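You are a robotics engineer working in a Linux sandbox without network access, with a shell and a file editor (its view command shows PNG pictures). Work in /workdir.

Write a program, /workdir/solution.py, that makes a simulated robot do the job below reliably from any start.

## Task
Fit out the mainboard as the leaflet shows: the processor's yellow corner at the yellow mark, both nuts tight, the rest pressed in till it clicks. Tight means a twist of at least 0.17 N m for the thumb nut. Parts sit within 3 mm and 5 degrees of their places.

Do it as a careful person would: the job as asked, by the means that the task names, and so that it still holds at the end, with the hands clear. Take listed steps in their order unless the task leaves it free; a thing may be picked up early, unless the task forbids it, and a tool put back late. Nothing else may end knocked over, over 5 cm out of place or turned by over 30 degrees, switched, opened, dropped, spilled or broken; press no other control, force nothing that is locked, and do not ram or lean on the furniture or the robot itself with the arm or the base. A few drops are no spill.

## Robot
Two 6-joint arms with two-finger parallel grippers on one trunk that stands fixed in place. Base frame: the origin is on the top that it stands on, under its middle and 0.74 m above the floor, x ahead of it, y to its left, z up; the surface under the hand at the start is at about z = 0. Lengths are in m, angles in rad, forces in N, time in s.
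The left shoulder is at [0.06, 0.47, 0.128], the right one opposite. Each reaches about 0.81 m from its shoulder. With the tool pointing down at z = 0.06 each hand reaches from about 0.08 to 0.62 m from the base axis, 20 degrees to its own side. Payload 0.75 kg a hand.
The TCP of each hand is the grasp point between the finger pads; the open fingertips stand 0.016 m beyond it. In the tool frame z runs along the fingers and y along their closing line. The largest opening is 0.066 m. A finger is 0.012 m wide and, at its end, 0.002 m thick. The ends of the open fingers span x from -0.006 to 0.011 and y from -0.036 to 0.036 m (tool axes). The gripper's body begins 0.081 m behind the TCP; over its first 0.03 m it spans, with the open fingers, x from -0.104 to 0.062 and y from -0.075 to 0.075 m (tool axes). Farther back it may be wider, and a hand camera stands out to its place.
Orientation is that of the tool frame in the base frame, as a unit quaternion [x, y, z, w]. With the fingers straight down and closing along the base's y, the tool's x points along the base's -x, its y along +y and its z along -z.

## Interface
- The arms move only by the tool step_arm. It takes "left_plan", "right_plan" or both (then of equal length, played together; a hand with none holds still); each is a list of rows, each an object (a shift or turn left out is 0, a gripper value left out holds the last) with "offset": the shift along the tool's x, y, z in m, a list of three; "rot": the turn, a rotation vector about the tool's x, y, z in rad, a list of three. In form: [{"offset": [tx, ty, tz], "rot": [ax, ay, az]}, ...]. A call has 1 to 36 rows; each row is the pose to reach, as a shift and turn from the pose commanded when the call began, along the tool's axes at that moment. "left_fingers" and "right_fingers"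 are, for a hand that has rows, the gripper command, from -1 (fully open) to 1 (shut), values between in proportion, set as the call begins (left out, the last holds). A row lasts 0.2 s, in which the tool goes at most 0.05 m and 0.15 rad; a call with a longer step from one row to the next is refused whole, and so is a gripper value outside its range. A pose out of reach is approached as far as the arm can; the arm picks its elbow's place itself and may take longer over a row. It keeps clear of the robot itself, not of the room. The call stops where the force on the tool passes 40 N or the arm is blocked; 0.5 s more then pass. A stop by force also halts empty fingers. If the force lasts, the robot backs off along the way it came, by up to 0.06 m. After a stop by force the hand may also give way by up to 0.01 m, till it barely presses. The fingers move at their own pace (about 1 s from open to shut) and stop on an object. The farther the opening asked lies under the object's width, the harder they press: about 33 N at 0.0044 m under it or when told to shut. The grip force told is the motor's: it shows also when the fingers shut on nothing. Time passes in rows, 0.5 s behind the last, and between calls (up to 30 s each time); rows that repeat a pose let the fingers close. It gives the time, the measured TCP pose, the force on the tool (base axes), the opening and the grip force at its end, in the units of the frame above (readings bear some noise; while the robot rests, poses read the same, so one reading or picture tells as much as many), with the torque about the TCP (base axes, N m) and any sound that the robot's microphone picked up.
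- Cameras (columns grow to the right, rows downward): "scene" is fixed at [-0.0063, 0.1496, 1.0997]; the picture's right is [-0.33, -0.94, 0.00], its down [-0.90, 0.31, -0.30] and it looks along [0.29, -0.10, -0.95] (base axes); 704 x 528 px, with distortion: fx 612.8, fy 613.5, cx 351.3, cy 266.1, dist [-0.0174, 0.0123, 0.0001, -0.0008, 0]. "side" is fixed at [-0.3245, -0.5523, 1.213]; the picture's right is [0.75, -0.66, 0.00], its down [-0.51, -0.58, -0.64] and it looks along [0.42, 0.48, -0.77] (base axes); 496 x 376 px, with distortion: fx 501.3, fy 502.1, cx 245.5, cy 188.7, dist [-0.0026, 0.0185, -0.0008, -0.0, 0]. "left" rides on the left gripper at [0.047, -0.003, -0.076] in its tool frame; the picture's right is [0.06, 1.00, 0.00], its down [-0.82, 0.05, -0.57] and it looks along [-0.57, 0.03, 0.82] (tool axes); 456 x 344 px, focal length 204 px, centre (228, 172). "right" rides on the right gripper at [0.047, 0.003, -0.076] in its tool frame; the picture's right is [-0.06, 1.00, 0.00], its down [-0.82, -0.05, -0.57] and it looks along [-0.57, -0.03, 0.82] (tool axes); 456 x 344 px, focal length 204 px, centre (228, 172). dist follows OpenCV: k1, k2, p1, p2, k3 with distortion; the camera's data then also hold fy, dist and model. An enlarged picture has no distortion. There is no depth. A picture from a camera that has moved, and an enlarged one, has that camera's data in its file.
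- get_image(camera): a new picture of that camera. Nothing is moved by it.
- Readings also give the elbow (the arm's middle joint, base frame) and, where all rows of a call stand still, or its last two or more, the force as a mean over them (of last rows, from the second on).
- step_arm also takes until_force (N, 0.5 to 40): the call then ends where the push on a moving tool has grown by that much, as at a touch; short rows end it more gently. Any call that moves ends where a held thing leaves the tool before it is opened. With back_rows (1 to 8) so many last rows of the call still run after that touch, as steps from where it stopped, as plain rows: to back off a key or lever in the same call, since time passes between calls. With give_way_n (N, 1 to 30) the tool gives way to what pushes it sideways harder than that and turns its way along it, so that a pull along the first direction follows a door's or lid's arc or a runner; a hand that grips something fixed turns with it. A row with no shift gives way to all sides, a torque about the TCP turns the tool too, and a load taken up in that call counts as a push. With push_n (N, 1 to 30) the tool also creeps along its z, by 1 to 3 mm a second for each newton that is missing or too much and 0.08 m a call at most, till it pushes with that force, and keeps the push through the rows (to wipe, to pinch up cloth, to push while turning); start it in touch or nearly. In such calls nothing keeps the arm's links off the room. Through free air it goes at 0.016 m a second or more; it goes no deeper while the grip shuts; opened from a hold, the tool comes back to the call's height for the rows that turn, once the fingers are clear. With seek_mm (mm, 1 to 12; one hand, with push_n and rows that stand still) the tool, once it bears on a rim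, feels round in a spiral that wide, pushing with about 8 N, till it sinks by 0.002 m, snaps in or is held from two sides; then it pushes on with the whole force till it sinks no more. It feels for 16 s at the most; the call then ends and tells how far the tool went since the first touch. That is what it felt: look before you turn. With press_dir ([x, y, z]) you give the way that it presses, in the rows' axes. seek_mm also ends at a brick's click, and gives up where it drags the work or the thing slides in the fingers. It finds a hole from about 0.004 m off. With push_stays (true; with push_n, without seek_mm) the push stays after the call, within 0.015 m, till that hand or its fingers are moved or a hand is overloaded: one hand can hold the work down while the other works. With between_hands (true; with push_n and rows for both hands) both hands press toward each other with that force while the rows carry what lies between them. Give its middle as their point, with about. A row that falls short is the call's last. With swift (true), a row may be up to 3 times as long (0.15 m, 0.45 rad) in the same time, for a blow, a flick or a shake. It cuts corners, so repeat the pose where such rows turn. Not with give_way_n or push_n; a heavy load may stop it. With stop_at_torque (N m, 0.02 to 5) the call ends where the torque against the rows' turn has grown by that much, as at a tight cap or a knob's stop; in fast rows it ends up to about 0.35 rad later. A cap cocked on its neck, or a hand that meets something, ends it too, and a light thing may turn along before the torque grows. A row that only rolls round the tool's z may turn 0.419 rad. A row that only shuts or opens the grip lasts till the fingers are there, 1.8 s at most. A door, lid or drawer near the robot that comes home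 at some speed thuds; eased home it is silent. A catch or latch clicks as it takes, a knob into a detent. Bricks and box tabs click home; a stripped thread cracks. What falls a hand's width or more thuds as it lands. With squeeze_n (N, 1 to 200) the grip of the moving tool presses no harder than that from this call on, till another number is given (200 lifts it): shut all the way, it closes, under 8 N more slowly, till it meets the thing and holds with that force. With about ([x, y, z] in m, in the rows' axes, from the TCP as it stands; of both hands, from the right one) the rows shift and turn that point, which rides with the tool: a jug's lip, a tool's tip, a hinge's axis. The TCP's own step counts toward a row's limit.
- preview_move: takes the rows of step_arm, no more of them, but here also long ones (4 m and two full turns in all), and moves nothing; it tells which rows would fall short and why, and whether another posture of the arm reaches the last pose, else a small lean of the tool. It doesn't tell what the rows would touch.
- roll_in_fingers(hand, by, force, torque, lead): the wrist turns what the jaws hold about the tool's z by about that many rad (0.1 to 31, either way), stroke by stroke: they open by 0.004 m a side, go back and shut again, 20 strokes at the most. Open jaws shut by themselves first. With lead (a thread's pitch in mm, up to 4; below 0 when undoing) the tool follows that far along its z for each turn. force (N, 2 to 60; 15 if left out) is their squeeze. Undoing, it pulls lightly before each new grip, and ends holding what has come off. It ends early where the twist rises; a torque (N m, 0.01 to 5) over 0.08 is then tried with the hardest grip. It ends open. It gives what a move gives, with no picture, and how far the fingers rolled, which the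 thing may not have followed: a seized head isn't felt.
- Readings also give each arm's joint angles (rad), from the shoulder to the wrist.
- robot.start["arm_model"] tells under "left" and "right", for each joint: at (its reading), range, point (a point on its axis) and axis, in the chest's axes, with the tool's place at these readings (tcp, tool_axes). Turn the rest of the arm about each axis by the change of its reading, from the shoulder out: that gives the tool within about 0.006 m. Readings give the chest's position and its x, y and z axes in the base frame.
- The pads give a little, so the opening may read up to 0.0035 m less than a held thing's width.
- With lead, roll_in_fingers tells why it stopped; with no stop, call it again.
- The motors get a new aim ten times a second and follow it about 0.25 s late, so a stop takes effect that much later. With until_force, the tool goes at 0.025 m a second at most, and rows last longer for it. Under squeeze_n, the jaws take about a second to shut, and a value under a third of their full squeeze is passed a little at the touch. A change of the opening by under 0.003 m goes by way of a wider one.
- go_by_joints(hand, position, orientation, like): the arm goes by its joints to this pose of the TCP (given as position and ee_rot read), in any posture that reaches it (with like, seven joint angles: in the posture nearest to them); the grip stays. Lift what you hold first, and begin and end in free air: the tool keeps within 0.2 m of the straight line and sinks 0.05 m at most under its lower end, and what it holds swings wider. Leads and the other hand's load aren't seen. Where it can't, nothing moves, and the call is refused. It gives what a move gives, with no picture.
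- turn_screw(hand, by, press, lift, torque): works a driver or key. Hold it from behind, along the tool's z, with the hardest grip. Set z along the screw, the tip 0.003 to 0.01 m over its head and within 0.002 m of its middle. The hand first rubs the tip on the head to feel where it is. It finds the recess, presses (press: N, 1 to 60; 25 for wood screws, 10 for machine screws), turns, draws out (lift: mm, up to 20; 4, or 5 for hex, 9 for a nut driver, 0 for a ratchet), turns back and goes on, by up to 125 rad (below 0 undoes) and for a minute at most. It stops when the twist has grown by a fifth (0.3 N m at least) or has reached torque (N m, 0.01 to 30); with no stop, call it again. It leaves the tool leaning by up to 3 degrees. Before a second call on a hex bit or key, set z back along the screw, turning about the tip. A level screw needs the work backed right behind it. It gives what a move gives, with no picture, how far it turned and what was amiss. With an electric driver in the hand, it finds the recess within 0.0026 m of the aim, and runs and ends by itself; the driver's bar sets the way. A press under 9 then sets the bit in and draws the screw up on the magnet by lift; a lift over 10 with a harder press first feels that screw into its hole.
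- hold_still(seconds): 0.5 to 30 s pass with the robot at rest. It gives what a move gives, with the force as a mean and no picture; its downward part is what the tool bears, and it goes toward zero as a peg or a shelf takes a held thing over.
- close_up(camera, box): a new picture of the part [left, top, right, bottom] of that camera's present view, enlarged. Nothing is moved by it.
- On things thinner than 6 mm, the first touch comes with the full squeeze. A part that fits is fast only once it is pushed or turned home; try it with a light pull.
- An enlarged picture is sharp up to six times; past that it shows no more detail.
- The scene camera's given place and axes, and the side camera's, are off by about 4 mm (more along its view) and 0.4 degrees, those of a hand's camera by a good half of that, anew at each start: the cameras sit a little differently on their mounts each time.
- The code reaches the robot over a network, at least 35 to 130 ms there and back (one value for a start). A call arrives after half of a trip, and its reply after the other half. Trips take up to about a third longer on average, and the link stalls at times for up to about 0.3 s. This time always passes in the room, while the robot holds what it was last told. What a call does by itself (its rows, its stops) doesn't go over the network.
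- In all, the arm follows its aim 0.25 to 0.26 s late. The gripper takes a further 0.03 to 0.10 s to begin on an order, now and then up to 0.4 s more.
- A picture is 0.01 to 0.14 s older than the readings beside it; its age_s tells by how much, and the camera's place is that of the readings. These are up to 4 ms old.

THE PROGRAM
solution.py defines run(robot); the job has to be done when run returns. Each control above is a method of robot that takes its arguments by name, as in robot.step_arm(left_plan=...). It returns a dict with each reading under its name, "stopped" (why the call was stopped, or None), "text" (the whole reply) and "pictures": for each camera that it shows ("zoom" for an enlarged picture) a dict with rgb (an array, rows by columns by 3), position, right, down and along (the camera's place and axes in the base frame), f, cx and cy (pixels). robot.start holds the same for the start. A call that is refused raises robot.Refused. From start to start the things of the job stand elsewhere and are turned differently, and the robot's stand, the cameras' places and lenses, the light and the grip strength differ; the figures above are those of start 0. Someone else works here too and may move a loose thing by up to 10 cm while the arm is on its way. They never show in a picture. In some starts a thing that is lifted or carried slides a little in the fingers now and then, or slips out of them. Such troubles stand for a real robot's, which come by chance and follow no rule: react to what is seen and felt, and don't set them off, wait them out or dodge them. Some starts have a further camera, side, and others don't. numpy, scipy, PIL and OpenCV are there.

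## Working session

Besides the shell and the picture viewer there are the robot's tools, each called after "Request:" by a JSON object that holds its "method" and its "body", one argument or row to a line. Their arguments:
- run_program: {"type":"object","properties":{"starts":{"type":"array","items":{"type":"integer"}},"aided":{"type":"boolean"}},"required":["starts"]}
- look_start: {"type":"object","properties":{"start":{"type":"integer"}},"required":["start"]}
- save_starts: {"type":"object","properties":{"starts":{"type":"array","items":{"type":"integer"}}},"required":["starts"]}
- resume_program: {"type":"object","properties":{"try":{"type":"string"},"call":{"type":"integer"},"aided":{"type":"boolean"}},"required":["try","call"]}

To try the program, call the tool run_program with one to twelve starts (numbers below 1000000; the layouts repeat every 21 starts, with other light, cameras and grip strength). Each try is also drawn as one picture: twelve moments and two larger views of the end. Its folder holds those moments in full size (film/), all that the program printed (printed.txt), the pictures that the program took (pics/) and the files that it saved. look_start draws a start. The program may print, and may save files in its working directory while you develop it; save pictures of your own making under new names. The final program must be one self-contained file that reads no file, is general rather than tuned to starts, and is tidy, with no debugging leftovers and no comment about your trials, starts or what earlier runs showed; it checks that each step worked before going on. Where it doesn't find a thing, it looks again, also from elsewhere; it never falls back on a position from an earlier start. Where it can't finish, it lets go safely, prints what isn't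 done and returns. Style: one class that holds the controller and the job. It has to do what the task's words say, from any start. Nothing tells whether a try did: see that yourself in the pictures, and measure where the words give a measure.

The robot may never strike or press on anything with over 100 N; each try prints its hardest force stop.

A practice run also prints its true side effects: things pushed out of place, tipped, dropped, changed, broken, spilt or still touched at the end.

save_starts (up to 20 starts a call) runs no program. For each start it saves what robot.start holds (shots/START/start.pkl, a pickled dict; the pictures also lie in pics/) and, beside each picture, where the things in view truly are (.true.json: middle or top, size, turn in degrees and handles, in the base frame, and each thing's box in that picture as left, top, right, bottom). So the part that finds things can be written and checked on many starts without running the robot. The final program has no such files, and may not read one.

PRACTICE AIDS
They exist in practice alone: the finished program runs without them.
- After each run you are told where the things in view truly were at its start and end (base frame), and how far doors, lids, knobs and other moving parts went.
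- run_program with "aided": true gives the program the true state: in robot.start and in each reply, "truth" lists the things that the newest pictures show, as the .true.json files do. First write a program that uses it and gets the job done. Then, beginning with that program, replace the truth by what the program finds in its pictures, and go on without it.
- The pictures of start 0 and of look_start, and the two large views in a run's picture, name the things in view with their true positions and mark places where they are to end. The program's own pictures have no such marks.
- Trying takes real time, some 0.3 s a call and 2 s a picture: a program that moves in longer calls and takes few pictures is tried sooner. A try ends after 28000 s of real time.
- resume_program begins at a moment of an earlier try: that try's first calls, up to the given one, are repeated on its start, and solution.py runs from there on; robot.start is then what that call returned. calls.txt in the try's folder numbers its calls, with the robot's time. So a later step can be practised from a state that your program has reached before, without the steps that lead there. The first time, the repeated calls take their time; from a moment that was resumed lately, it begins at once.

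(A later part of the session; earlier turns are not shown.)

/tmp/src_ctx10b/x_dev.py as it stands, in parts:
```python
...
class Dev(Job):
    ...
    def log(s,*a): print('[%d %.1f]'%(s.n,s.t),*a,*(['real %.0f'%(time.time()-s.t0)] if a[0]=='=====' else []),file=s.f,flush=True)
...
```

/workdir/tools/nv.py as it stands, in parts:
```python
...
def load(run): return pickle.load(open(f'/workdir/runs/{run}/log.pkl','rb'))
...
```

```bash
cd /workdir; cat src/c_vision.py src/c_whole.py
```

```text
# ---------------------------------------------------------------- pictures

def tone(rgb):
    """Chroma and log brightness of white-balanced colours."""
    lifted = rgb + 7.0
    total = lifted.sum(-1)
    return lifted / total[..., None] - 1 / 3, np.log(total / 3)


CHROMA, BRIGHTNESS = tone(np.array([c for c, _ in COLOURS.values()], float))
STRAY = np.array([s for _, s in COLOURS.values()])


def chroma_misfit(chroma, colour):
    """Squared, scaled distance of a chroma from that of a colour, which may be paler or deeper."""
    wanted = CHROMA[colour]
    size = np.sum(wanted * wanted, -1)
    depth = np.clip(np.sum(chroma * wanted, -1) / (size + 1e-9), 0.55, 1.5)
    return np.sum((chroma - depth[..., None] * wanted) ** 2, -1) / (0.035 ** 2 + 0.03 * size)


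def tint_of(rgb):
    """The colour cast of a picture, from its bright, nearly grey pixels."""
    pixels = rgb.reshape(-1, 3)[::7] + 1.0
    total = pixels.sum(1)
    grey = (total > np.percentile(total, 60)) & (pixels.max(1) < 250)
    grey &= abs(pixels / total[:, None] - 1 / 3).max(1) < 0.07
    tint = np.median(pixels[grey], 0) if grey.any() else np.ones(3)
    return tint / tint.mean()


class View:
    """A picture with its camera. The camera's z looks ahead, its x to the right and its y down.

    `blinds` are the parts of the robot that stand in the picture, as (shape, pose) pairs.
    """

    def __init__(self, picture, tint=(1, 1, 1), blinds=()):
        self.blinds = list(blinds)
        self.rgb = picture["rgb"].astype(np.float32) / np.float32(tint)
        self.size = np.array(self.rgb.shape[1::-1])
        self.f, self.centre = picture["f"], np.array([picture["cx"], picture["cy"]])
        axes = np.array([picture["right"], picture["down"], picture["along"]]).T
        self.pose = pose(picture["position"], Rotation.from_matrix(axes).as_matrix())

    def project(self, points):
        local = apply(inv(self.pose), points)
        return self.centre + self.f * local[..., :2] / np.maximum(local[..., 2:], 1e-4)

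    def rays(self, pixels):
        flat = (np.asarray(pixels) - self.centre) / self.f
        return np.concatenate([flat, np.ones_like(flat[..., :1])], -1) @ self.pose[:3, :3].T

    def on_level(self, pixels, z):
        rays = self.rays(pixels)
        return self.pose[:3, 3] + rays * (z - self.pose[2, 3]) / np.minimum(rays[..., 2:], -1e-6)

    def holds(self, pixels, margin=0):
        return np.all((pixels >= margin) & (pixels <= self.size - margin), -1)

    def hidden(self, pixels, things=()):
        """Which of the pixels lie outside the picture, or show the robot or one of these (shape, pose) pairs."""
        mask = np.zeros(self.size[::-1], np.uint8)
        for shape, T in [*things, *self.blinds]:
            for low, high, _, _ in shape.solids:
                corners = np.clip(self.project(apply(T, np.vstack([low, high]) * MM)), -30000, 30000)
                cv2.fillConvexPoly(mask, cv2.convexHull(corners.astype(np.int32)), 1)
        at = np.clip(pixels, 0, self.size - 1).astype(int)
        return (mask[at[..., 1], at[..., 0]] > 0) | ~self.holds(pixels)

    def sample(self, pixels):
        at = (pixels - 0.5).astype(np.float32)
        return cv2.remap(self.rgb, at[..., 0], at[..., 1], cv2.INTER_LINEAR, borderMode=cv2.BORDER_REPLICATE)


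class Outline:
    """Points on the edges of a thing that a view should show, with the colours on both sides."""

    def __init__(self, view, shape, T, others=(), spacing=5.0):
        eye = view.pose[:3, 3]
        facing = shape.planes[:, :3] @ apply(inv(T), eye) > shape.planes[:, 3]
        front = facing[shape.edges[:, 2]].astype(int) + facing[shape.edges[:, 3]]
        edges = shape.edges[(front == 1) | ((front == 2) & (shape.edges[:, 4] == 0))]
        ends = apply(T, shape.corners)[edges[:, :2]]
        depth = np.maximum(apply(inv(view.pose), ends)[..., 2].min(1), 0.03)
        length = np.minimum(norm(np.diff(view.project(ends), axis=1)[:, 0]),
                            view.f * norm(ends[:, 1] - ends[:, 0]) / depth)
        count = np.floor(length / spacing + np.arange(len(edges)) * 0.618 % 1).astype(int)
        edge = np.repeat(np.arange(len(edges)), count)
        share = (np.arange(len(edge)) - np.repeat(np.cumsum(count) - count, count) + 0.5) / count[edge]
        along = (ends[:, 1] - ends[:, 0])[edge]
        points = ends[edge, 0] + along * share[:, None]
        pixels = view.project(points)
        keep = view.holds(pixels, 4)
        edge, share, along, points, pixels = (a[keep] for a in (edge, share, along, points, pixels))
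        tangent = view.project(points + along * 1e-3) - pixels
        across = tangent[:, ::-1] * (1, -1) / (norm(tangent)[:, None] + 1e-12)
        rays = np.vstack([points - eye, view.rays(pixels - 1.3 * across), view.rays(pixels + 1.3 * across)])
        far, colour, normal, _ = (a.reshape(3, len(points), *a.shape[1:])
                                  for a in cast([(shape, T), *others, *view.blinds], eye, rays))
        crease = colour[1] == colour[2]
        keep = ((far[0] > 1 - 0.3 * MM / norm(points - eye)) & (colour[1:] != HIDDEN).all(0)
                & ~(crease & (np.sum(normal[1] * normal[2], 1) > 0.7)))
        a, b = (shape.planes[edges[edge[keep], k], :3] @ T[:3, :3].T for k in (2, 3))
        self.view, self.outward = view, (a + b) / (1 + np.sum(a * b, 1, keepdims=True))
        self.ends, self.share = edges[edge[keep], :2], share[keep]
        self.points, self.pixels, self.across = points[keep], pixels[keep], across[keep]
        self.sides = colour[1:, keep]
        contrast = (norm(CHROMA[self.sides[0]] - CHROMA[self.sides[1]]) / 0.1
                    + abs(BRIGHTNESS[self.sides[0]] - BRIGHTNESS[self.sides[1]]))
        self.weight = np.clip(contrast, 0.25, 1)

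    def search(self, reach, most=4):
        """The best colour steps across each point: their offsets in pixels and how well they suit."""
        steps = np.arange(-reach - 3, reach + 4)
        line = self.pixels[:, None] + steps[:, None] * self.across[:, None]
        tangent = self.across[:, None, ::-1] * (1, -1)
        rgb = sum(self.view.sample(line + k * tangent) for k in (-2, -1, 0, 1, 2)) / 5
        slope = norm(rgb[:, 2:] - rgb[:, :-2])
        before, here, after = slope[:, 1:-3], slope[:, 2:-2], slope[:, 3:-1]
        chroma, bright = tone(rgb)
        a, b = self.sides[:, :, None]
        hue = (np.exp(-0.5 * chroma_misfit(chroma[:, 1:-5], a)) + 0.1) * \
              (np.exp(-0.5 * chroma_misfit(chroma[:, 5:-1], b)) + 0.1) / 1.21
        step = bright[:, 5:-1] - bright[:, 1:-5] - BRIGHTNESS[b] + BRIGHTNESS[a]
        shade = np.exp(-0.5 * step ** 2 / (STRAY[a] ** 2 + STRAY[b] ** 2))
        faint = 8 + 0.12 * rgb[:, 3:-3].mean(2)
        merit = hue * shade * here ** 2 / (here ** 2 + faint ** 2) * ((here > before) & (here >= after))
        offset = steps[3:-3] + 0.5 * (before - after) / np.minimum(before - 2 * here + after, -1e-6)
        best = np.argsort(-merit, 1)[:, :most]
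        merit = np.take_along_axis(merit, best, 1)
        return np.where(merit > 0, np.take_along_axis(offset, best, 1), 0), merit

    def slopes(self):
        """Pixels across the edge for each metre that a point moves."""
        local = apply(inv(self.view.pose), self.points)
        inner = np.c_[self.across, -np.sum(self.across * local[:, :2], 1) / local[:, 2]]
        return (self.view.f / local[:, 2:] * inner) @ self.view.pose[:3, :3].T


class Fit:
    """The pose of a thing that best explains its edges in some views, near a guess.

    spread holds, as columns, the steps of one standard deviation that the guess may be off by.
    Two more unknowns let all solids be a little larger or smaller, and bright areas bleed into dark ones.
    score is the share of the expected edges that were found; covariance tells what is left unsure.
    """

    SWELL, BLEED = 0.2 * MM, 0.3

    def __init__(self, views, shape, guess, spread, others=(), tries=400):
        self.pose, self.score, self.count, self.covariance = guess, 0.0, 0, spread @ spread.T
        random = np.random.RandomState(0)
        spread = np.c_[spread, np.zeros((6, 2))]
        self.state = state = np.zeros(spread.shape[1])
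        for stage in range(4):
            wide = stage < 2 and tries > 0
            slopes, offsets, merits, weights = [], [], [], []
            for view in views:
                outline = Outline(view, shape, self.pose, others, 8.0 if wide else 4.0)
                if not len(outline.points):
                    continue
                across = outline.slopes()
                slope = np.c_[across, np.cross(outline.points - self.pose[:3, 3], across)] @ spread
                slope[:, -2] = self.SWELL * np.sum(across * outline.outward, 1)
                slope[:, -1] = self.BLEED * np.clip(np.subtract(*BRIGHTNESS[outline.sides]), -1, 1)
                reach = int(np.clip(2.5 * np.percentile(norm(slope), 80) / (1 + 2 * stage), 5, 45)) if wide else 4
                offset, merit = outline.search(reach, 6 if wide else 2)
                slopes.append(slope), offsets.append(offset), merits.append(merit), weights.append(outline.weight)
            if sum(map(len, slopes)) < 8:
                self.score = 0.0
                return
            self.slope, self.offset, self.merit, self.weight = map(np.concatenate, (slopes, offsets, merits, weights))
            self.offset += (self.slope[:, :-2] @ state[:-2])[:, None]
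            self.trust = min(0.35, 60 / self.weight.sum())
            starts, blurs = state[None], (1.2, 0.8, 0.6, 0.6)
            if wide:
                blur = float(np.clip(np.percentile(norm(self.slope), 80) / (3 + 6 * stage), 1.5, 6))
                starts = state + np.vstack([0 * state, random.randn(tries, len(state)) / (1 + 2 * stage)])
                starts = starts[np.r_[0, np.argsort(-self.likelihood(starts, blur))[:14]]]
                blurs = np.geomspace(blur, 1.0, 8)
            for blur in blurs:
                starts, firmness = self.improve(starts, blur)
            best = np.argmax(self.likelihood(starts, blur))
            state = starts[best]
            self.pose = nudged(guess, spread @ state)
        self.covariance = spread @ np.linalg.inv(firmness[best]) @ spread.T
        self.count = self.weight.sum()
        self.score = np.minimum(2 * self.pulls(state[None], 0.9)[1].max(2)[0], 1) @ self.weight / self.count
        self.state = state

    def pulls(self, states, blur):
        miss = self.offset - (states @ self.slope.T)[:, :, None]
        return miss, self.merit * np.exp(-0.5 * (miss / blur) ** 2)

    def likelihood(self, states, blur):
        found = np.log(0.08 + self.pulls(states, blur)[1].sum(2)) @ self.weight
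        return self.trust * found - 0.5 * np.sum(states ** 2, 1)

    def improve(self, states, blur):
        miss, pull = self.pulls(states, blur)
        pull = pull / (0.08 + pull.sum(2, keepdims=True)) * (self.weight * self.trust / blur ** 2)[:, None]
        firmness = np.eye(states.shape[1]) + (self.slope.T * pull.sum(2)[:, None]) @ self.slope
        force = np.sum(pull * miss, 2) @ self.slope - states
        return states + np.linalg.solve(firmness, force[..., None])[..., 0], firmness


def spread(shift, angle, rise=None, lean=None):
    """Standard deviations (mm, degrees) of a pose: sideways, in yaw, in height and in tilt."""
    rise, lean = shift if rise is None else rise, angle if lean is None else lean
    return np.diag([shift * MM, shift * MM, rise * MM, lean * DEG, lean * DEG, angle * DEG])


def locate(view, shape, guess, doubt, others, tries):
    """A fit in one view that puts little trust in how large the thing looks."""
    slack = np.r_[0.5 * MM / (shape.high - shape.low).max() * (apply(guess, shape.middle) - view.pose[:3, 3]), 0, 0, 0]
    fit = Fit([view], shape, guess, np.c_[doubt, slack], others, tries)
    fit.pose = nudged(fit.pose, -slack * fit.state[doubt.shape[1]])
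    return fit


def hue_match(view, shape, T, others):
    """How well the picture has the shape's hues where the shape should show; each hue counts by the root of its area."""
    corners = np.clip(view.project(apply(T, shape.corners)), 0, view.size)
    pixels = np.stack(np.meshgrid(*np.linspace(corners.min(0), corners.max(0), 40).T), -1)
    _, colour, _, number = cast([(shape, T), *others, *view.blinds], view.pose[:3, 3], view.rays(pixels.reshape(-1, 2)))
    chroma, colour = tone(view.sample(pixels).reshape(-1, 3)[number == 0])[0], colour[number == 0]
    counts = np.bincount(colour, minlength=len(COLOURS))
    weight = (0.25 + np.minimum(norm(CHROMA) / 0.1, 1))[colour] / np.sqrt(counts[colour])
    return weight @ np.exp(-0.25 * chroma_misfit(chroma, colour)) / (weight.sum() + 1e-9)


class Chart:
    """The table as one camera shows it, drawn from above, with how well each cell suits each colour.

    The first view is the camera's whole picture, and the others are enlarged parts of it.
    """

    AREA, LEVEL, CELL = np.array([(0.0, -0.3), (0.68, 0.6)]), 12 * MM, 2 * MM

    def __init__(self, views):
        self.views, self.eye = views, views[0].pose[:3, 3]
        points = self.grid(self.CELL / 2)
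        pixels = views[0].project(points)
        whole, seen = views[0].sample(pixels), ~views[0].hidden(pixels)
        rgb, best = whole.copy(), np.zeros(seen.shape)
        for view in views[1:]:
            pixels = view.project(points)
            margin = np.minimum(pixels, view.size - pixels).min(-1)
            if (margin > best).any():
                tile = view.sample(pixels)[margin > best]
                rgb[margin > best] = tile * np.median((whole[margin > best] + 1) / (tile + 1))
                best = np.maximum(best, margin)
        pixels = rgb[seen][::5]
        rgb *= 200 / np.median(pixels[pixels.sum(1) > np.median(pixels.sum(1))], 0)
        chroma, bright = tone(rgb)
        busy = cv2.GaussianBlur(abs(bright - cv2.GaussianBlur(bright, None, 2)), None, 2)
        plain = np.exp(-0.5 * chroma_misfit(chroma, TABLE) - (busy / 0.05) ** 2) * (bright > np.log(90))
        coarse = functools.partial(cv2.resize, dsize=None, fx=0.5, fy=0.5, interpolation=cv2.INTER_AREA)
        self.suits = [coarse(np.float32(np.exp(-0.5 * (chroma_misfit(chroma, c) + ((bright - BRIGHTNESS[c]) / STRAY[c]) ** 2))
                                        * (1 - plain) * seen)) for c in range(HIDDEN)]
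        self.suits[FINS] *= coarse(np.minimum(busy / 0.15, 1))
        self.covered = coarse(np.float32((1 - plain) * seen))
        self.points = self.grid(self.CELL)
        strips = cv2.morphologyEx(np.uint8(self.covered > 0.5), cv2.MORPH_OPEN, np.ones((101, 1)))
        self.beyond = (cv2.dilate(strips, np.ones((21, 7))) > 0) & (self.points[..., 1] > 0.5)
        self.middle = self.points[coarse(np.float32(seen)) > 0].mean(0)

    @classmethod
    def grid(cls, step):
        axes = [np.arange(low + step / 2, high, step) for low, high in cls.AREA.T]
        return np.stack(np.meshgrid(*axes, cls.LEVEL, indexing="ij"), -1)[:, :, 0]

    def view_of(self, shape, T):
        """The enlarged view that shows a thing best."""
        corners = apply(T, shape.corners)
        return max(self.views[1:] or self.views,
                   key=lambda view: np.minimum(view.project(corners), view.size - view.project(corners)).min())

    def hidden_by(self, things):
        """The cells that are out of sight or show one of these (shape, pose) pairs."""
        return self.views[0].hidden(self.views[0].project(self.points), things)

    def clutter(self, things):
        """For each cell, how far it is to the nearest thing on the table that is none of these (shape, pose) pairs."""
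        known = cv2.dilate(np.uint8(self.hidden_by(things) | self.beyond), np.ones((9, 9)))
        rest = cv2.morphologyEx(np.uint8(self.covered > 0.5) & (1 - known), cv2.MORPH_OPEN, np.ones((4, 4)))
        return cv2.distanceTransform(1 - rest, cv2.DIST_L2, 5) * self.CELL

    def candidates(self, shape, poses, count, barred):
        """The places that look most like the shape in one of these poses about the origin, each as (likeness, pose)."""
        likeness = []
        for T in poses:
            T = shifted(T, self.middle * (1, 1, 0))
            corners = self.views[0].on_level(self.views[0].project(apply(T, shape.corners)), self.LEVEL)
            half = int(abs(corners - self.middle).max() / self.CELL) + 4
            cells = np.stack(np.meshgrid(*[np.arange(-half, half + 1)] * 2, 0, indexing="ij"), -1) * self.CELL
            _, colour, _, number = cast([(shape, T)], self.eye, cells.reshape(-1, 3) + self.middle - self.eye)
            colour, inside = colour.reshape(cells.shape[:2]), number.reshape(cells.shape[:2]) == 0
            ring = (cv2.dilate(np.uint8(inside), np.ones((7, 7))) > cv2.dilate(np.uint8(inside), np.ones((3, 3))))
            areas = np.bincount(colour[inside], minlength=len(COLOURS))
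            weight = areas ** 1.5 / (areas + 0.05 * areas.sum()) * (0.5 + np.minimum(norm(CHROMA) / 0.1, 1))
            likeness.append(sum(cv2.filter2D(self.suits[c], -1, weight[c] / weight.sum()
                                             * ((colour == c) / areas[c] - 0.6 * ring / ring.sum()))
                                for c in np.flatnonzero(weight > 0.03 * weight.sum())))
        best, which, found = np.where(barred | self.beyond, -1, np.max(likeness, 0)), np.argmax(likeness, 0), []
        for _ in range(count):
            cell = np.unravel_index(best.argmax(), best.shape)
            found.append((best[cell], shifted(poses[which[cell]], self.points[cell] * (1, 1, 0))))
            best[norm(self.points - self.points[cell]) < 0.35 * norm(shape.high - shape.low)] = -1
        return found

    def leaflets(self):
        """The poses of the leaflets that stand at the far side of the table."""
        view = self.views[0]
        bright = cv2.GaussianBlur(view.rgb.min(2), None, 2)
        places = np.array([(-88 + 0.454 * w, u, 0.891 * w) for u, w in PRINTED + BLANK]) * MM
        feet = np.stack(np.meshgrid(np.arange(0.45, 0.8, 0.005), np.arange(-0.6, 0.5, 0.005), 0), -1).reshape(-1, 3)
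        yaws, scores = np.arange(-20, 21, 2) * DEG, []
        for yaw in yaws:
            pixels = view.project(feet[:, None] + places @ turn(UP * yaw).T)
            at = np.float32(pixels - 0.5)
            values, inside = cv2.remap(bright, at[..., 0], at[..., 1], cv2.INTER_LINEAR), ~view.hidden(pixels)
            paper = np.sum(values * inside * (np.arange(len(places)) >= len(PRINTED)), 1, keepdims=True) \
                / (inside[:, len(PRINTED):].sum(1, keepdims=True) + 1e-9) + 1
            printed, blank = np.split(values / paper, [len(PRINTED)], 1)
            marks = np.c_[np.clip((0.9 - printed) / 0.3, -1, 1), np.clip(1 - abs(blank - 1) / 0.15, -1, 1)]
            scores.append(np.minimum(*(part.mean(1) for part in np.split(marks * inside, [len(PRINTED)], 1))))
        scores, found = np.array(scores), []
        while scores.max() > 0.42 and len(found) < 2:
            near = abs(feet[:, 1] - feet[scores.max(0).argmax(), 1])
            weight = np.maximum(scores - scores.max() + 0.12, 0) * (near < 0.03)
            found.append(flat_pose(*weight.sum(0) @ feet / weight.sum(), weight.sum(1) @ yaws / weight.sum()))
            scores[:, near < 0.42] = 0
        return found
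```

```bash
cd /workdir; cat src/a_geometry.py src/b_models.py; cat /tmp/xdrop.py
```

```text
import collections
import contextlib
import functools
import itertools

import cv2
import numpy as np
from scipy.spatial.transform import Rotation

MM = 1e-3
DEG = np.pi / 180
X, Y, UP = np.eye(3)


# ---------------------------------------------------------------- rigid poses

def turn(vector):
    return Rotation.from_rotvec(vector).as_matrix()


def swing(start, end):
    """The shortest turn from one direction to another."""
    axis = np.cross(start, end) + (1e-9, 0, 0)
    return turn(axis / norm(axis) * np.arctan2(norm(axis), start @ end))


def pose(position=(0, 0, 0), rotation=np.eye(3)):
    T = np.zeros(np.broadcast_shapes(np.shape(position)[:-1], np.shape(rotation)[:-2]) + (4, 4))
    T[..., :3, 3], T[..., :3, :3], T[..., 3, 3] = position, rotation, 1
    return T


def flat_pose(x, y, z=0.0, yaw=0.0):
    return pose((x, y, z), turn(UP * yaw))


def yawed(T, turns):
    """The pose turned about the vertical in steps of 15 degrees, for a thing that looks the same in so many turns."""
    return [flat_pose(0, 0, 0, k * np.pi / 12) @ T for k in range(24 // turns)]


def inv(T):
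    back = np.swapaxes(T[..., :3, :3], -1, -2)
    return pose(-(back @ T[..., :3, 3:])[..., 0], back)


def apply(T, points):
    return np.asarray(points) @ T[:3, :3].T + T[:3, 3]


def shifted(T, vector):
    return pose(T[..., :3, 3] + vector, T[..., :3, :3])


def nudged(T, step):
    """The pose shifted by step[:3] and turned about its own origin by step[3:], in the outer axes."""
    return pose(T[..., :3, 3] + step[..., :3], turn(step[..., 3:]) @ T[..., :3, :3])


def gap(A, B):
    """The step for which nudged(B, step) is A."""
    angle = Rotation.from_matrix(A[..., :3, :3] @ np.swapaxes(B[..., :3, :3], -1, -2)).as_rotvec()
    return np.concatenate([A[..., :3, 3] - B[..., :3, 3], angle], -1)


def lever(arm):
    """The matrix that turns a step at one point of a rigid body into the step at a point `arm` farther on."""
    return np.block([[np.eye(3), np.cross(np.eye(3), arm).T], [np.zeros((3, 3)), np.eye(3)]])


def yaw_of(T):
    return np.arctan2(T[1, 0], T[0, 0])


def norm(v):
    return np.linalg.norm(v, axis=-1)


# ---------------------------------------------------------------- shapes

# Colour as seen beside a table of brightness 200, and how far the log of the brightness may stray.
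COLOURS = {
    "table": ((200, 200, 200), 0.3), "white": ((190, 190, 190), 0.5), "metal": ((125, 125, 125), 0.65),
    "black": ((44, 44, 45), 0.5), "foam": ((62, 62, 68), 0.45), "blue": ((44, 70, 111), 0.35),
    "gold": ((135, 107, 39), 0.55), "yellow": ((205, 168, 38), 0.55), "orange": ((190, 96, 36), 0.6),
    "red": ((85, 15, 12), 0.65), "green": ((28, 110, 46), 0.55), "moss": ((42, 88, 56), 0.5),
    "purple": ((85, 44, 128), 0.55), "copper": ((125, 84, 52), 0.5), "pins": ((96, 80, 44), 0.5),
    "bore": ((48, 30, 8), 0.7), "navy": ((14, 17, 25), 0.55), "mirror": ((27, 46, 76), 0.5),
    "blades": ((100, 52, 22), 0.7), "hole": ((90, 90, 90), 0.7), "fins": ((110, 110, 110), 0.7),
    "groove": ((68, 47, 13), 0.7), "hidden": ((0, 0, 0), 9.0),
}
COLOUR_ID = {name: i for i, name in enumerate(COLOURS)}
TABLE, FINS, HIDDEN = (COLOUR_ID[name] for name in ("table", "fins", "hidden"))


def prism(outline, z0, z1, colour, smooth=False):
    outline = np.asarray(outline, float)
    return np.c_[outline, np.full(len(outline), z0)], np.c_[outline, np.full(len(outline), z1)], colour, smooth


def slab(x0, x1, y0, y1, z0, z1, colour):
    return prism([(x0, y0), (x1, y0), (x1, y1), (x0, y1)], z0, z1, colour)


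def block(x, y, width, depth, z0, z1, colour):
    return slab(x - width / 2, x + width / 2, y - depth / 2, y + depth / 2, z0, z1, colour)


def disc(x, y, radius, z0, z1, colour, sides=16):
    a = np.arange(sides) * 2 * np.pi / sides
    r = radius * (1 + 3.3 / sides ** 2)
    return prism(np.c_[x + r * np.cos(a), y + r * np.sin(a)], z0, z1, colour, True)


def taper(lower, upper):
    """A solid that runs from the bottom outline of one prism to the top outline of another."""
    return lower[0], upper[1], lower[2], lower[3]


class Shape:
    """A rigid thing made of convex solids, given in mm. A colour "a/b" is a on top and b on the sides."""

    def __init__(self, solids):
        corners, planes, self.first, edges, colours = [], [], [], [], []
        for low, high, colour, smooth in solids:
            n, v, p = len(low), len(corners), len(planes)
            low, high = low * MM, high * MM
            corners += [*low, *high]
            sides = np.cross(np.roll(low, -1, 0) - low, high - low)
            normals = np.vstack([sides / norm(sides)[:, None], -UP, UP])
            planes += list(np.c_[normals, np.sum(normals * np.vstack([low, low[0], high[0]]), 1)])
            self.first.append(p)
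            top, _, side = colour.partition("/")
            colours += [COLOUR_ID[side or top]] * (n + 1) + [COLOUR_ID[top]]
            for i in range(n):
                j = (i + 1) % n
                edges += [(v + i, v + j, p + i, p + n, 0), (v + n + i, v + n + j, p + i, p + n + 1, 0),
                          (v + j, v + n + j, p + i, p + j, smooth)]
        self.solids = solids
        self.corners, self.planes = np.array(corners), np.array(planes)
        self.edges, self.colours = np.array(edges, int), np.array(colours)
        self.last = self.first[1:] + [len(planes)]
        self.bounds = np.array([(np.vstack(s[:2]).min(0), np.vstack(s[:2]).max(0)) for s in solids]) * MM
        self.low, self.high = self.corners.min(0), self.corners.max(0)
        self.middle = (self.low + self.high) / 2

    def cast(self, origin, rays):
        """How far along each ray the shape is first met, and on which of its planes."""
        far, which = np.full(len(rays), np.inf), np.zeros(len(rays), int)
        towards = self.bounds.mean(1) - origin
        reach = norm(self.bounds[:, 1] - self.bounds[:, 0]) / 2
        near = (towards @ (rays / norm(rays)[:, None]).T) ** 2 > (norm(towards) ** 2 - reach ** 2)[:, None]
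        room = self.planes[:, 3] - self.planes[:, :3] @ origin
        for mask, a, b in zip(near, self.first, self.last):
            i = np.flatnonzero(mask)
            if not len(i):
                continue
            slope = rays[i] @ self.planes[a:b, :3].T + 1e-12
            t = room[a:b] / slope
            enter = np.where(slope < 0, t, -np.inf)
            start = enter.max(1)
            hit = (start < np.where(slope > 0, t, np.inf).min(1)) & (start > 0) & (start < far[i])
            far[i[hit]], which[i[hit]] = start[hit], a + enter[hit].argmax(1)
        return far, which

    def distance(self, points, limit):
        """The least distance from the points to the shape (below zero inside it), or the limit if that is less."""
        reach = max(limit, 1e-9)
        points = points[np.all((points > self.low - reach) & (points < self.high + reach), 1)]
        if len(points):
            boxed = norm(np.maximum(np.maximum(self.bounds[:, 0] - points[:, None],
                                               points[:, None] - self.bounds[:, 1]), 0))
            for k in np.flatnonzero(boxed.min(0) < reach):
                near = boxed[:, k] < reach
                planes = self.planes[self.first[k]:self.last[k]]
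                beyond = (points[near] @ planes[:, :3].T - planes[:, 3]).max(1)
                limit = np.where(beyond > 0, np.maximum(beyond, boxed[near, k]), beyond).min(initial=limit)
        return limit

    def resting(self, down):
        """The pose in which it rests over the origin with this direction of its own pointing down."""
        R = swing(down, -UP)
        return pose(-R @ self.middle * (1, 1, 0) - UP * (self.corners @ R[2]).min(), R)

    def skin(self, spacing):
        """Points on the sides of the solids, at most `spacing` mm apart."""
        points = []
        for low, high, _, _ in self.solids:
            for share in np.linspace(0, 1, 2 + int(norm(high - low).max() / spacing)):
                ring = low + (high - low) * share
                for a, b in zip(ring, np.roll(ring, -1, 0)):
                    points += list(np.linspace(a, b, 1 + int(norm(b - a) / spacing), endpoint=False))
        return np.array(points) * MM


def cast(things, origin, rays):
    """Distance, colour, normal and number of what each ray meets first among (shape, pose) pairs."""
    far, colour = np.full(len(rays), np.inf), np.full(len(rays), TABLE)
    normal, number = np.zeros((len(rays), 3)), np.full(len(rays), -1)
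    for k, (shape, T) in enumerate(things):
        t, which = shape.cast(apply(inv(T), origin), rays @ T[:3, :3])
        hit = t < far
        far[hit], colour[hit], number[hit] = t[hit], shape.colours[which[hit]], k
        normal[hit] = shape.planes[which[hit], :3] @ T[:3, :3].T
    return far, colour, normal, number


# ---------------------------------------------------------------- the kit (mm)

SIDES = (-1, 1)


def board_solids():
    """The board on its rig; x and y run as on the leaflet's view from above."""
    solids = [block(0, 0, 200, 200, 0, 7.6, "white/metal"), block(0, 0, 180, 180, 18.4, 20, "blue"),
              block(-22, 22, 44.1, 44.1, 20, 22.8, "black/navy"), block(-22, 22, 34.9, 34.9, 22.8, 22.9, "pins"),
              prism([(-54, -10), (-44.9, -10), (-54, -0.9)], 20, 20.1, "yellow"),
              block(37, -69, 19.8, 19.8, 20, 21.8, "black/navy"),
              block(73, -68, 16.7, 9.3, 20, 33, "metal/mirror"), block(73, -68, 14.4, 7, 33, 33.05, "navy"),
              block(21, -30, 4.8, 4.8, 20, 22.3, "white/metal"), disc(21, -30, 1, 22.3, 27.2, "gold", 6)]
    solids += [block(-80, y, 19.8, 20.8, 20, 35.6, "metal/mirror") for y in (5, 32, 59)]
    solids += [block(x, 18, 8.7, 135.7, 20, 26.9, "black/navy") for x in (45, 75)]
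    solids += [block(-36, y, 87.7, 8.7, 20, 26.9, "black/navy") for y in (-48, -76)]
    for a in SIDES:
        solids += [disc(84 * a, 84 * b, 3.1, 20, 21.1, "metal", 12) for b in SIDES]
        solids += [disc(-22 + a * (11.5 + 7.5 * k), 81.1, 2.85, 20, 25.6, "metal/mirror", 8) for k in range(4)]
        solids += [block(-22 + 21.05 * a, 22, 2, 44.1, 22.8, 25.7, "black/navy")]
        solids += [block(-22 + 15.5 * b, 22 + 21.05 * a, 13.1, 2, 22.8, 25.7, "black/navy") for b in SIDES]
        solids += [disc(-22, 22 + 43 * a, 5.4, 20, 30.6, "metal/mirror"),
                   disc(-22, 22 + 43 * a, 2.4, 30.6, 51.5, "metal", 12)]
    return solids


BOARD = Shape(board_solids())
HOLDER = Shape([block(0, 0, 119.8, 223.8, 0.6, 16, "foam"), block(46, 30, 13, 5.5, 16, 16.05, "navy")]
               + [block(0, y, 84, 3.25, 16, 16.05, "navy") for y in (-60, -100)]
               + [block(x, 30, 3.25, 132, 16, 16.05, "navy") for x in (-30, 10)])
REST = Shape([block(0, 0, 30, 30, -14, 0, "copper")])
PROCESSOR = Shape([block(0, 0, 37.6, 37.6, 0, 1.3, "moss"), block(0, 0, 29.9, 29.9, 1.3, 6, "metal"),
                   prism([(-14.9, -14.9), (-5.3, -14.9), (-14.9, -5.3)], 6, 6.05, "yellow")])
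COOLER = Shape([block(0, 0, 52, 51.7, 4.5, 9.5, "copper"), block(0, 0, 52, 51.7, 9.5, 36.5, "fins"),
                block(0, 0, 21.6, 104, 2.8, 5, "metal")]
               + [disc(0, 43 * a, 3.7, 5, 5.05, "hole", 12) for a in SIDES]
               + [disc(20 * a, 20 * b, 1.4, 36.5, 42.7, "metal", 6) for a in SIDES for b in SIDES])
NUT = Shape([disc(0, 0, 12.05, 5.4, 15.8, "gold", 24), disc(0, 0, 9, 0, 5.4, "gold"),
             disc(0, 0, 2.82, 15.8, 15.85, "bore", 12)])
PITCH, THREAD = 0.7 * MM, 4.05 * MM
FAN = Shape([block(0, 0, 49.8, 49.8, 0.1, 14.9, "black"), disc(0, 0, 22, 14.9, 14.92, "blades", 24),
             disc(0, 0, 9.75, 14.9, 15, "orange")]
            + [disc(20 * a, 20 * b, 2.3, 14.9, 14.95, "navy", 10) for a in SIDES for b in SIDES])
BEEPER = Shape([disc(0, 0, 6.92, 0, 12.5, "black", 20), disc(0, 0, 4.5, 12.5, 13.05, "white/black"),
                disc(0, 0, 1.08, 13.05, 13.1, "black", 8)])
SINK = Shape([block(0, 0, 27.9, 27.9, 0.2, 2.2, "black"), block(0, 0, 27.9, 27.9, 2.2, 4.7, "groove/gold")]
             + [block((k - 3.5) * 3.79, 0, 1.47, 27.9, 4.7, 16.9, "gold/groove") for k in range(8)]
             + [block(14 * a, 0, 0.05, 27.9, 4.7, 16.88, "gold") for a in SIDES])
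MEMORY = Shape([block(0, 0, 132.8, 6.8, 6.3, 36, "red"), slab(-61.2, -47.2, -3.5, 3.5, 10, 36.1, "white"),
                block(0, 0, 128, 1.3, 0, 6.3, "gold")]
               + [block(20.25 + 7.03 * k, 0, 2.1, 7.2, 27.7, 36.2, "black") for k in range(6)])
STICK = Shape([block(0, 0, 17.8, 7.8, 12, 47, "yellow"), block(0, 0, 12, 4.5, 0, 12, "metal")])


def card_shape(board, shroud, port):
    return Shape([slab(-46, 46, -0.6, 0.6, 6, 50, board), slab(-27.9, 43.9, -4, 4, 6.3, 47.9, shroud),
                  slab(-47.2, -46, -8, 8, 8, 56, "metal"), slab(-46, -30, -5.9, 5.9, 20.1, 36, port),
                  slab(-40, -8.4, -0.6, 0.6, 0, 6, "gold"), slab(-5.4, 40, -0.6, 0.6, 0, 6, "gold")])


NETWORK_CARD, SOUND_CARD = card_shape("moss", "green", "metal"), card_shape("purple", "purple", "black")

ARM_BASE = Shape([disc(0, 0, 108, 0, 22, "hidden"), disc(0, 0, 85, 22, 175, "hidden")])
LINK = Shape([disc(0, 0, 48, -40, 340, "hidden")])
POLE = Shape([disc(0, 0, 48, 0, 30, "hidden"), disc(0, 0, 20, 30, 500, "hidden")])
LEAFLET = Shape([taper(block(0, 0, 193, 420, 0, 0, "hidden"), block(42, 0, 8, 420, 270, 270, "hidden"))])

# Places on a leaflet's face (sideways and up the sheet) that are printed on, and that are blank.
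PRINTED = ([(100 * a + u, 42 + w) for a in SIDES for u, w in ((0, 0), (22, 0), (-22, 0), (0, 20), (0, -18))]
           + [(u, w) for u in (-150, -50, 50, 150) for w in (125, 215)])
BLANK = ([(a * u, w) for a in SIDES for u in (25, 175) for w in (15, 42, 65)]
         + [(a * 205, w) for a in SIDES for w in (42, 125, 215)] + [(u, 285) for u in (-60, -120, -180)])

# Cross-sections of a finger in tool axes: z, the span in x, and the span in y beyond half the opening.
FINGER = [(-72, -20, 20, 7, 27), (-50, -28, 28, 6.7, 26), (-23, -18, 16.5, 4, 15), (16, -3, 6.5, 0, 1.5)]
HAND_BODY = Shape([slab(-18, 21, -75, 75, -98, -72, "hidden"), slab(40, 62, -12, 12, -96, -70, "hidden"),
                   slab(-112, 30, -26, 26, -138, -93, "hidden"), slab(-27, 27, -35, 35, -225, -138, "hidden")])


def fingers(opening, grow=0.0):
    solids, half = [], opening / MM / 2
    for side in SIDES:
        cuts = [slab(x0 - grow, x1 + grow, *sorted((side * (half + y0 - grow), side * (half + y1 + grow))),
                     z + grow * (z > 0), z + grow * (z > 0), "hidden") for z, x0, x1, y0, y1 in FINGER]
        solids += [taper(a, b) for a, b in zip(cuts, cuts[1:])]
    return Shape(solids)


@functools.lru_cache(maxsize=None)
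def cached_skin(opening, spacing):
    return np.vstack([fingers(opening * MM).skin(spacing), HAND_BODY.skin(3 * spacing)])


def hand_skin(opening, spacing):
    return cached_skin(round(opening / MM), spacing)
def _travel(s,arm,goal,opening=None):
    if not hasattr(s,'todrop'):
        s.rng=np.random.RandomState(int(abs(sum(s.robot.start['left_position'])*1e4+s.robot.start['pictures']['scene']['f']*100))%100000)
        s.todrop=[s.parts[i] for i in s.rng.choice(12,3,False,np.array([.5,.7,.5,.7,1,1,1,1,.5,.5,1,1.6])/10)]
        s.log('TODROP',[p.name for p in s.todrop])
    if arm.load in s.todrop:
        s.todrop.remove(arm.load)
        path=s.route(arm,goal,opening); k=int(len(path)*s.rng.uniform(0,0.8))
        if k>1: s.follow(arm,path[:k])
        s.log('DROPPED',arm.load.name,apply(arm.tool()@arm.grasp,arm.load.shape.middle)*1e3)
        s.grip(arm,min(arm.opening+12*MM,WIDEST)); s.grip(arm,0)
        raise Trouble('the arm was stopped on its way')
    return Job.travel(s,arm,goal,opening)
Dev.travel=_travel
```

```bash
cd /workdir; cp -r src /tmp/src_ctx11a; cat /tmp/tr.py /tmp/ed.py tools/build.py tools/nv.py tools/ov.sh; python3 - <<'E'
import pickle
L=pickle.load(open('runs/039_start16/log.pkl','rb'))
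print(L['truth'].keys())
for k in ('beeper','memory module 1','memory module'):
    if k in L['truth']: print(L['truth'][k][-1])
print(list(L['truth'].values())[3][-1])
E
grep -h "END real" runs/03[89]*/log.txt
```

```text
import pickle,sys,numpy as np
run=sys.argv[1]; L=pickle.load(open(f'/workdir/runs/{run}/log.pkl','rb'))
lo,hi=(int(sys.argv[3]),int(sys.argv[4])) if len(sys.argv)>3 else (0,9999)
for name in L['truth']:
    if sys.argv[2] in name:
        last={}
        out=[]
        for n,t in L['truth'][name]:
            if not lo<=n<=hi: continue
            key=(tuple(np.round(np.array(t['centre'])*1e3,1)),t['yaw'],t['tilt'])
            if key not in last: out.append('%d:%s'%(n,' '.join('%g'%v for v in (*key[0],key[1],key[2]))))
            last[key]=1
        print(name,' | '.join(out)[:1800])
def sub(f,a,b,n=1):
    f='/workdir/src/'+f if f[0]!='/' else f
    s=open(f).read(); assert s.count(a)>=1,(f,a); open(f,'w').write(s.replace(a,b) if n==0 else s.replace(a,b,n))
"""build.py [dev file ...]: concatenates src/[a-w]_*.py (+ dev files) into solution.py"""
import glob, sys
def source(): return ''.join(open(f).read() for f in sorted(glob.glob('/workdir/src/[a-w]_*.py')))
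if __name__=='__main__':
    text=source()+''.join('\n'+open(f).read() for f in sys.argv[1:])
    compile(text,'solution.py','exec'); open('/workdir/solution.py','w').write(text); print(len(text.splitlines()),'lines')
"""nv.py run note[:view] ... : overlays of fits -> /tmp/a.png   (env C=cols W=width RAW=1)"""
exec(open('/workdir/tools/lib.py').read())
import os
LEAF=LEAFLET
def load(run): return pickle.load(open(f'/workdir/runs/{run}/log.pkl','rb'))
def mkview(v):
    w=View.__new__(View); w.blinds=[]; w.rgb=(v[0] if v[0].ndim==3 else cv2.imdecode(v[0],1)).astype(np.float32); w.size=np.array(w.rgb.shape[1::-1]); w.f,w.centre,w.pose=v[1:4]; return w
def shape_of(what):
    for p in kit():
        if what.endswith(p.name): return p.shape
    return {'board':BOARD,'holder':HOLDER}.get(what.split()[-1])
def others_of(n): return [(globals()[k[0]] if isinstance(k[0],str) else Shape(k[0]),T) for k,T in n['others'] if not isinstance(k[0],str) or globals().get(k[0]) is not None]
if __name__=='__main__':
    ims=[];lab=[]; N=None
    for a in sys.argv[1:]:
        if '_start' in a: N=load(a)['notes']; continue
        i,_,j=a.partition(':'); n=N[int(i)]; v=mkview(n['views'][int(j or -1)])
        ims.append(draw(v,[] if os.environ.get('RAW') else [(shape_of(n['what']),n['pose'])],others_of(n))); lab.append('%s %s %.2f'%(i,n['what'],n['score']))
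    save(ims,int(os.environ.get('C',3)),w=int(os.environ.get('W',456)),labels=lab)
for r in "$@"; do echo "--- $r"; grep -E "=====|TROUBLE|RETRY|MOVED|END|REVIEW|recover|pop|thud|crack|DROPPED|take over failed|Trace|stopped in" runs/$r/log.txt | sed -E 's/ real [0-9]+$//; s/^\[([0-9]+) ([0-9]+)[.][0-9]\]/[\1 \2]/; s/ +/ /g; s/ reply step_arm//; s/memory module/RAM/; s/TROUBLE/T:/' | cut -c1-75 | awk '{printf "%s; ", $0}' | sed 's/===== //g' | cut -c1-${W:-2600}; echo; done
dict_keys(['mainboard test rig', 'processor', 'processor cooler', 'thumb nut', 'cooler fan', 'memory module', 'network card', 'sound card', 'chip heat sink', 'boot stick', 'beeper', 'processor rest', 'address label', 'arcade stick case', 'label feeder', 'switch box', 'card holder', 'ball top', 'leaflet', 'small orange button', 'joystick unit', 'blue mailer right inner wall', 'small purple button'])
(1580, {'name': 'beeper', 'centre': [0.152, -0.008, 0.007], 'size': [0.014, 0.014, 0.013], 'yaw': 171.0, 'tilt': 180, 'foot_top_z': [0.0, 0.013]})
(1580, {'name': 'memory module', 'centre': [0.188, 0.16, 0.039], 'size': [0.007, 0.133, 0.036], 'yaw': 173.0, 'tilt': 2, 'foot_top_z': [0.021, 0.057]})
(1580, {'name': 'thumb nut', 'centre': [0.289, 0.188, 0.042], 'size': [0.024, 0.024, 0.016], 'yaw': -46.0, 'tilt': 0, 'foot_top_z': [0.034, 0.05]})
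[949 1417.1] END real 2747 cpu 121
[740 1176.0] END real 2139 cpu 95
[932 1465.9] END real 2712 cpu 101
[1019 1866.3] END real 3350 cpu 308
[948 1614.6] END real 2795 cpu 166
[1580 2696.8] END real 4815 cpu 699
[907 1416.8] END real 2475 cpu 140
[1436 2212.9] END real 4082 cpu 424
```

```bash
cd /workdir; for r in 039_start15 039_start19 039_start7 039_start16; do echo == $r; grep -E "DROPPED|inspect|TROUBLE" runs/$r/log.txt | awk '/DROPPED/{p=1} p' | cut -c1-110 | awk '/DROPPED/{n=0} n++<7'; done | head -90
```

```text
== 039_start15
[130 242.5] DROPPED first nut [398.7  218.76 124.52]
[132 245.6] TROUBLE the arm was stopped on its way
[134 249.0] fit 33 inspect first nut score 0.00 count 61
[136 252.0] fit 34 inspect first nut score 0.00 count 67
[150 274.1] fit 35 inspect first nut score 0.87 count 53
[294 493.9] fit 44 inspect second nut score 0.71 count 54
[304 509.3] TROUBLE it has slipped out of the fingers
[478 775.2] DROPPED fan [280.43 365.5  117.19]
[480 780.3] TROUBLE the arm was stopped on its way
[485 793.3] fit 72 inspect fan score 0.01 count 267
[487 798.6] fit 73 inspect fan score 0.01 count 233
[501 821.5] fit 74 inspect fan score 0.52 count 250
[530 863.0] fit 83 inspect first memory module score 0.52 count 182
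[540 882.9] DROPPED first memory module [294.75  19.56 136.06]
[542 886.2] TROUBLE the arm was stopped on its way
[544 890.5] fit 86 inspect first memory module score 0.06 count 176
[546 893.9] fit 87 inspect first memory module score 0.09 count 220
[560 921.0] fit 88 inspect first memory module score 0.56 count 215
[568 937.2] TROUBLE something is in the fingers' way
[572 945.6] fit 91 inspect first memory module score 0.59 count 207
== 039_start19
[110 190.4] DROPPED cooler [189.37  81.64 125.14]
[112 194.3] TROUBLE the arm was stopped on its way
[114 197.7] fit 24 inspect cooler score 0.13 count 71
[116 200.4] fit 25 inspect cooler score 0.14 count 80
[130 223.0] fit 26 inspect cooler score 0.76 count 74
[167 268.4] fit 35 inspect first nut score 0.88 count 54
[311 478.1] fit 44 inspect second nut score 0.54 count 53
[567 848.0] DROPPED second memory module [376.33  -2.37  78.18]
[569 850.7] TROUBLE the arm was stopped on its way
[571 855.3] fit 88 inspect second memory module score 0.11 count 194
[573 859.0] fit 89 inspect second memory module score 0.11 count 174
[587 884.3] fit 90 inspect second memory module score 0.71 count 313
[658 1007.2] fit 105 inspect sound card score 0.63 count 216
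[725 1121.3] fit 120 inspect network card score 0.90 count 249
[832 1302.5] DROPPED boot stick [355.82 -57.   130.71]
[834 1305.2] TROUBLE the arm was stopped on its way
[836 1310.0] fit 147 inspect boot stick score 0.01 count 43
[838 1313.5] fit 148 inspect boot stick score 0.02 count 33
[853 1347.5] fit 149 inspect boot stick score 0.48 count 51
== 039_start7
[134 232.8] DROPPED first nut [402.93 232.01 130.28]
[136 235.8] TROUBLE the arm was stopped on its way
[138 239.6] fit 34 inspect first nut score 0.00 count 50
[140 242.6] fit 35 inspect first nut score 0.00 count 54
[154 260.5] fit 36 inspect first nut score 0.22 count 51
[156 263.3] fit 37 inspect first nut score 0.34 count 54
[156 263.3] TROUBLE neither hand can take it
[324 545.0] DROPPED beeper [444.8  155.43 137.65]
[326 548.2] TROUBLE the arm was stopped on its way
[328 552.3] fit 59 inspect beeper score 0.01 count 52
[330 555.7] fit 60 inspect beeper score 0.01 count 56
[344 580.3] fit 61 inspect beeper score 0.72 count 51
[379 628.2] fit 72 inspect fan score 0.55 count 225
[410 673.7] fit 81 inspect first memory module score 0.48 count 150
[775 1250.3] DROPPED boot stick [278.75  59.82 109.71]
[777 1253.3] TROUBLE the arm was stopped on its way
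[779 1259.5] fit 163 inspect boot stick score 0.01 count 26
[781 1262.2] fit 164 inspect boot stick score 0.03 count 30
[795 1284.4] fit 165 inspect boot stick score 0.78 count 64
[851 1358.6] fit 184 inspect first nut score 0.40 count 32
[854 1377.6] TROUBLE the arm was stopped on its way
== 039_start16
[438 666.0] DROPPED beeper [299.17 266.66  90.46]
[440 669.1] TROUBLE the arm was stopped on its way
[442 672.6] fit 51 inspect beeper score 0.00 count 53
[444 675.3] fit 52 inspect beeper score 0.00 count 55
[458 699.2] fit 53 inspect beeper score 0.36 count 44
[460 713.4] TROUBLE it is not where it was seen
[474 738.5] fit 55 inspect beeper score 0.58 count 33
[557 884.3] DROPPED fan [264.92 438.18  94.96]
[559 888.4] TROUBLE the arm was stopped on its way
[564 896.6] fit 75 inspect fan score 0.10 count 279
[566 899.6] fit 76 inspect fan score 0.02 count 230
[580 915.9] fit 77 inspect fan score 0.61 count 226
[613 962.1] fit 86 inspect first memory module score 0.46 count 160
[623 983.0] TROUBLE the arm was stopped on its way
[1352 2311.9] DROPPED second memory module [237.29  56.27 141.81]
[1354 2314.6] TROUBLE the arm was stopped on its way
[1356 2318.3] fit 208 inspect second memory module score 0.07 count 168
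[1358 2321.8] fit 209 inspect second memory module score 0.05 count 187
[1373 2348.0] fit 210 inspect second memory module score 0.75 count 243
[1455 2475.3] fit 235 inspect beeper score 0.54 count 52
[1469 2500.3] TROUBLE it is not seen between the fingers
```

```bash
cd /workdir; for r in runs/03[89]_start*; do echo -n "$(basename $r): "; grep -h "spun" $r/log.txt | python3 -c "
import sys,re,numpy as np
o=[]
for l in sys.stdin:
    v=[float(x) for x in re.findall(r'-?\d+\.?\d*',l.split('spun')[1])]
    o.append('%.0f/%.1f'%(np.hypot(v[1],v[2]),v[3]))
print(' '.join(o))"; done; cat tools/lib.py | head -40; grep -n "def \|^class" tools/mock.py | head -50
```

```text
038_start0: 2/20.5 2/19.5 2/18.8 3/18.2 2/17.6 2/16.9 1/16.3 2/20.1 1/19.4 2/18.6 1/18.1 3/17.3 4/16.7 13/16.4 3/15.9
038_start10: 2/20.1 5/19.6 3/19.2 3/18.6 3/18.4 1/17.6 1/17.3 1/16.4 2/16.4 0/16.2 1/19.9 1/19.3 1/18.6 1/17.8 1/17.8 1/17.2 2/16.6 1/15.9
038_start8: 5/20.1 2/19.2 3/18.9 5/18.4 2/18.1 8/17.9 7/17.7 3/17.4 3/16.8 11/17.0 11/16.4 6/16.3 4/16.2 2/19.5 2/19.0 4/19.0 3/18.0 2/17.7 9/17.3 14/17.1 1/16.3 5/16.2 3/15.6
038_start9: 2/19.8 3/19.2 2/18.6 2/17.4 2/17.0 1/16.2 1/15.9 1/19.9 0/19.3 0/18.3 0/17.7 1/17.3 2/16.3 4/15.8
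039_start15: 2/20.4 2/19.5 2/19.3 2/18.6 3/18.0 2/17.4 3/17.0 2/16.6 5/16.2 2/20.3 0/19.5 2/18.6 7/18.0 7/17.6 8/17.1 9/16.5 2/16.3
039_start16: 4/19.9 2/19.1 2/18.5 2/18.4 2/17.5 2/17.1 3/16.6 2/16.1 8/15.5 3/19.7 2/19.2 1/18.6 1/17.8 3/17.2 1/16.6 1/15.8
039_start19: 1/20.1 1/19.6 3/19.1 1/18.3 2/17.8 3/17.3 3/16.7 0/16.5 3/16.1 1/19.9 1/19.1 1/18.7 5/18.3 1/17.6 10/17.3 1/16.6 5/16.1 5/16.2 14/16.1
039_start7: 2/20.0 1/19.3 2/18.4 1/18.0 1/17.1 1/16.5 5/16.0 4/16.9 13/16.6 49/14.7 42/12.1 36/7.9 34/5.3 36/1.6
import glob, pickle, sys, time
open('/tmp/_all.py','w').write(''.join(open(f).read() for f in sorted(glob.glob('/workdir/src/[a-w]_*.py')))); exec(compile(open('/tmp/_all.py').read(),'/tmp/_all.py','exec'))
np.set_printoptions(precision=2,suppress=True,linewidth=200)
def draw(view,items,others=(),k=2,gamma=0.7):
    im=cv2.resize((255*(np.clip(view.rgb,0,255)/255.)**gamma).astype(np.uint8),None,fx=k,fy=k,interpolation=cv2.INTER_CUBIC)
    for n,(shape,T) in enumerate(items):
        o=Outline(view,shape,T,list(others)+[x for j,x in enumerate(items) if j!=n],3.0)
        if not len(o.points): continue
        off,mer=o.search(3,2); good=(mer*(abs(off)<1.0)).max(1)>0.25
        for p,g in zip(o.pixels,good):
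            cv2.circle(im,tuple(np.round((p*k-0.5)*4).astype(int)),2,(0,255,0) if g else (255,0,0),-1,cv2.LINE_8,2)
    return im
def save(ims,cols,out='/tmp/a.png',w=None,labels=None):
    w=w or ims[0].shape[1]; h=w*3//4; o=[]
    for i,im in enumerate(ims):
        s=min(w/im.shape[1],h/im.shape[0]); im=cv2.resize(im,None,fx=s,fy=s,interpolation=cv2.INTER_AREA) if abs(s-1)>.02 else im
        c=np.zeros((h,w,3),np.uint8); c[:im.shape[0],:im.shape[1]]=im[:h,:w,::-1]
        cv2.putText(c,str(labels[i] if labels else i),(4,14),0,.5,(0,0,255),1); o.append(c)
    while len(o)%cols: o.append(o[0]*0)
    cv2.imwrite(out,np.vstack([np.hstack(o[i:i+cols]) for i in range(0,len(o),cols)]))
6:def tpose(t):
9:class Mock:
11:    def __init__(s,i):
17:    def reply(s,text='',stopped=None):
22:    def put(s,h,T):
25:    def fingers(s,h,o):
39:    def step_arm(s,**k):
56:    def push(s,h):
64:    def go_by_joints(s,hand,position,orientation,like): s.cmd[hand]=pose(position,Rotation.from_quat(orientation).as_matrix()); return s.reply()
65:    def hold_still(s,seconds): s.t+=seconds; return s.reply()
66:    def roll_in_fingers(s,hand,**k): s.t+=5; s.held[hand]=None; s.open[hand]=.032; return s.reply('the twist rose')
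67:    def pic(s,camera):
71:    def get_image(s,camera): return {'pictures':{camera:s.pic(camera)}}
72:    def close_up(s,camera,box): return {'text':'','pictures':{'zoom':s.pic(camera)}}
73:def play(i):
76:        def __init__(s,views,shape,guess,spread,others=(),tries=0):
81:    def survey(s,wanted,upset=False):
87:    def tighten(s,arm,part,seat,top): return True
88:    def spin_down(s,arm,seat):
```

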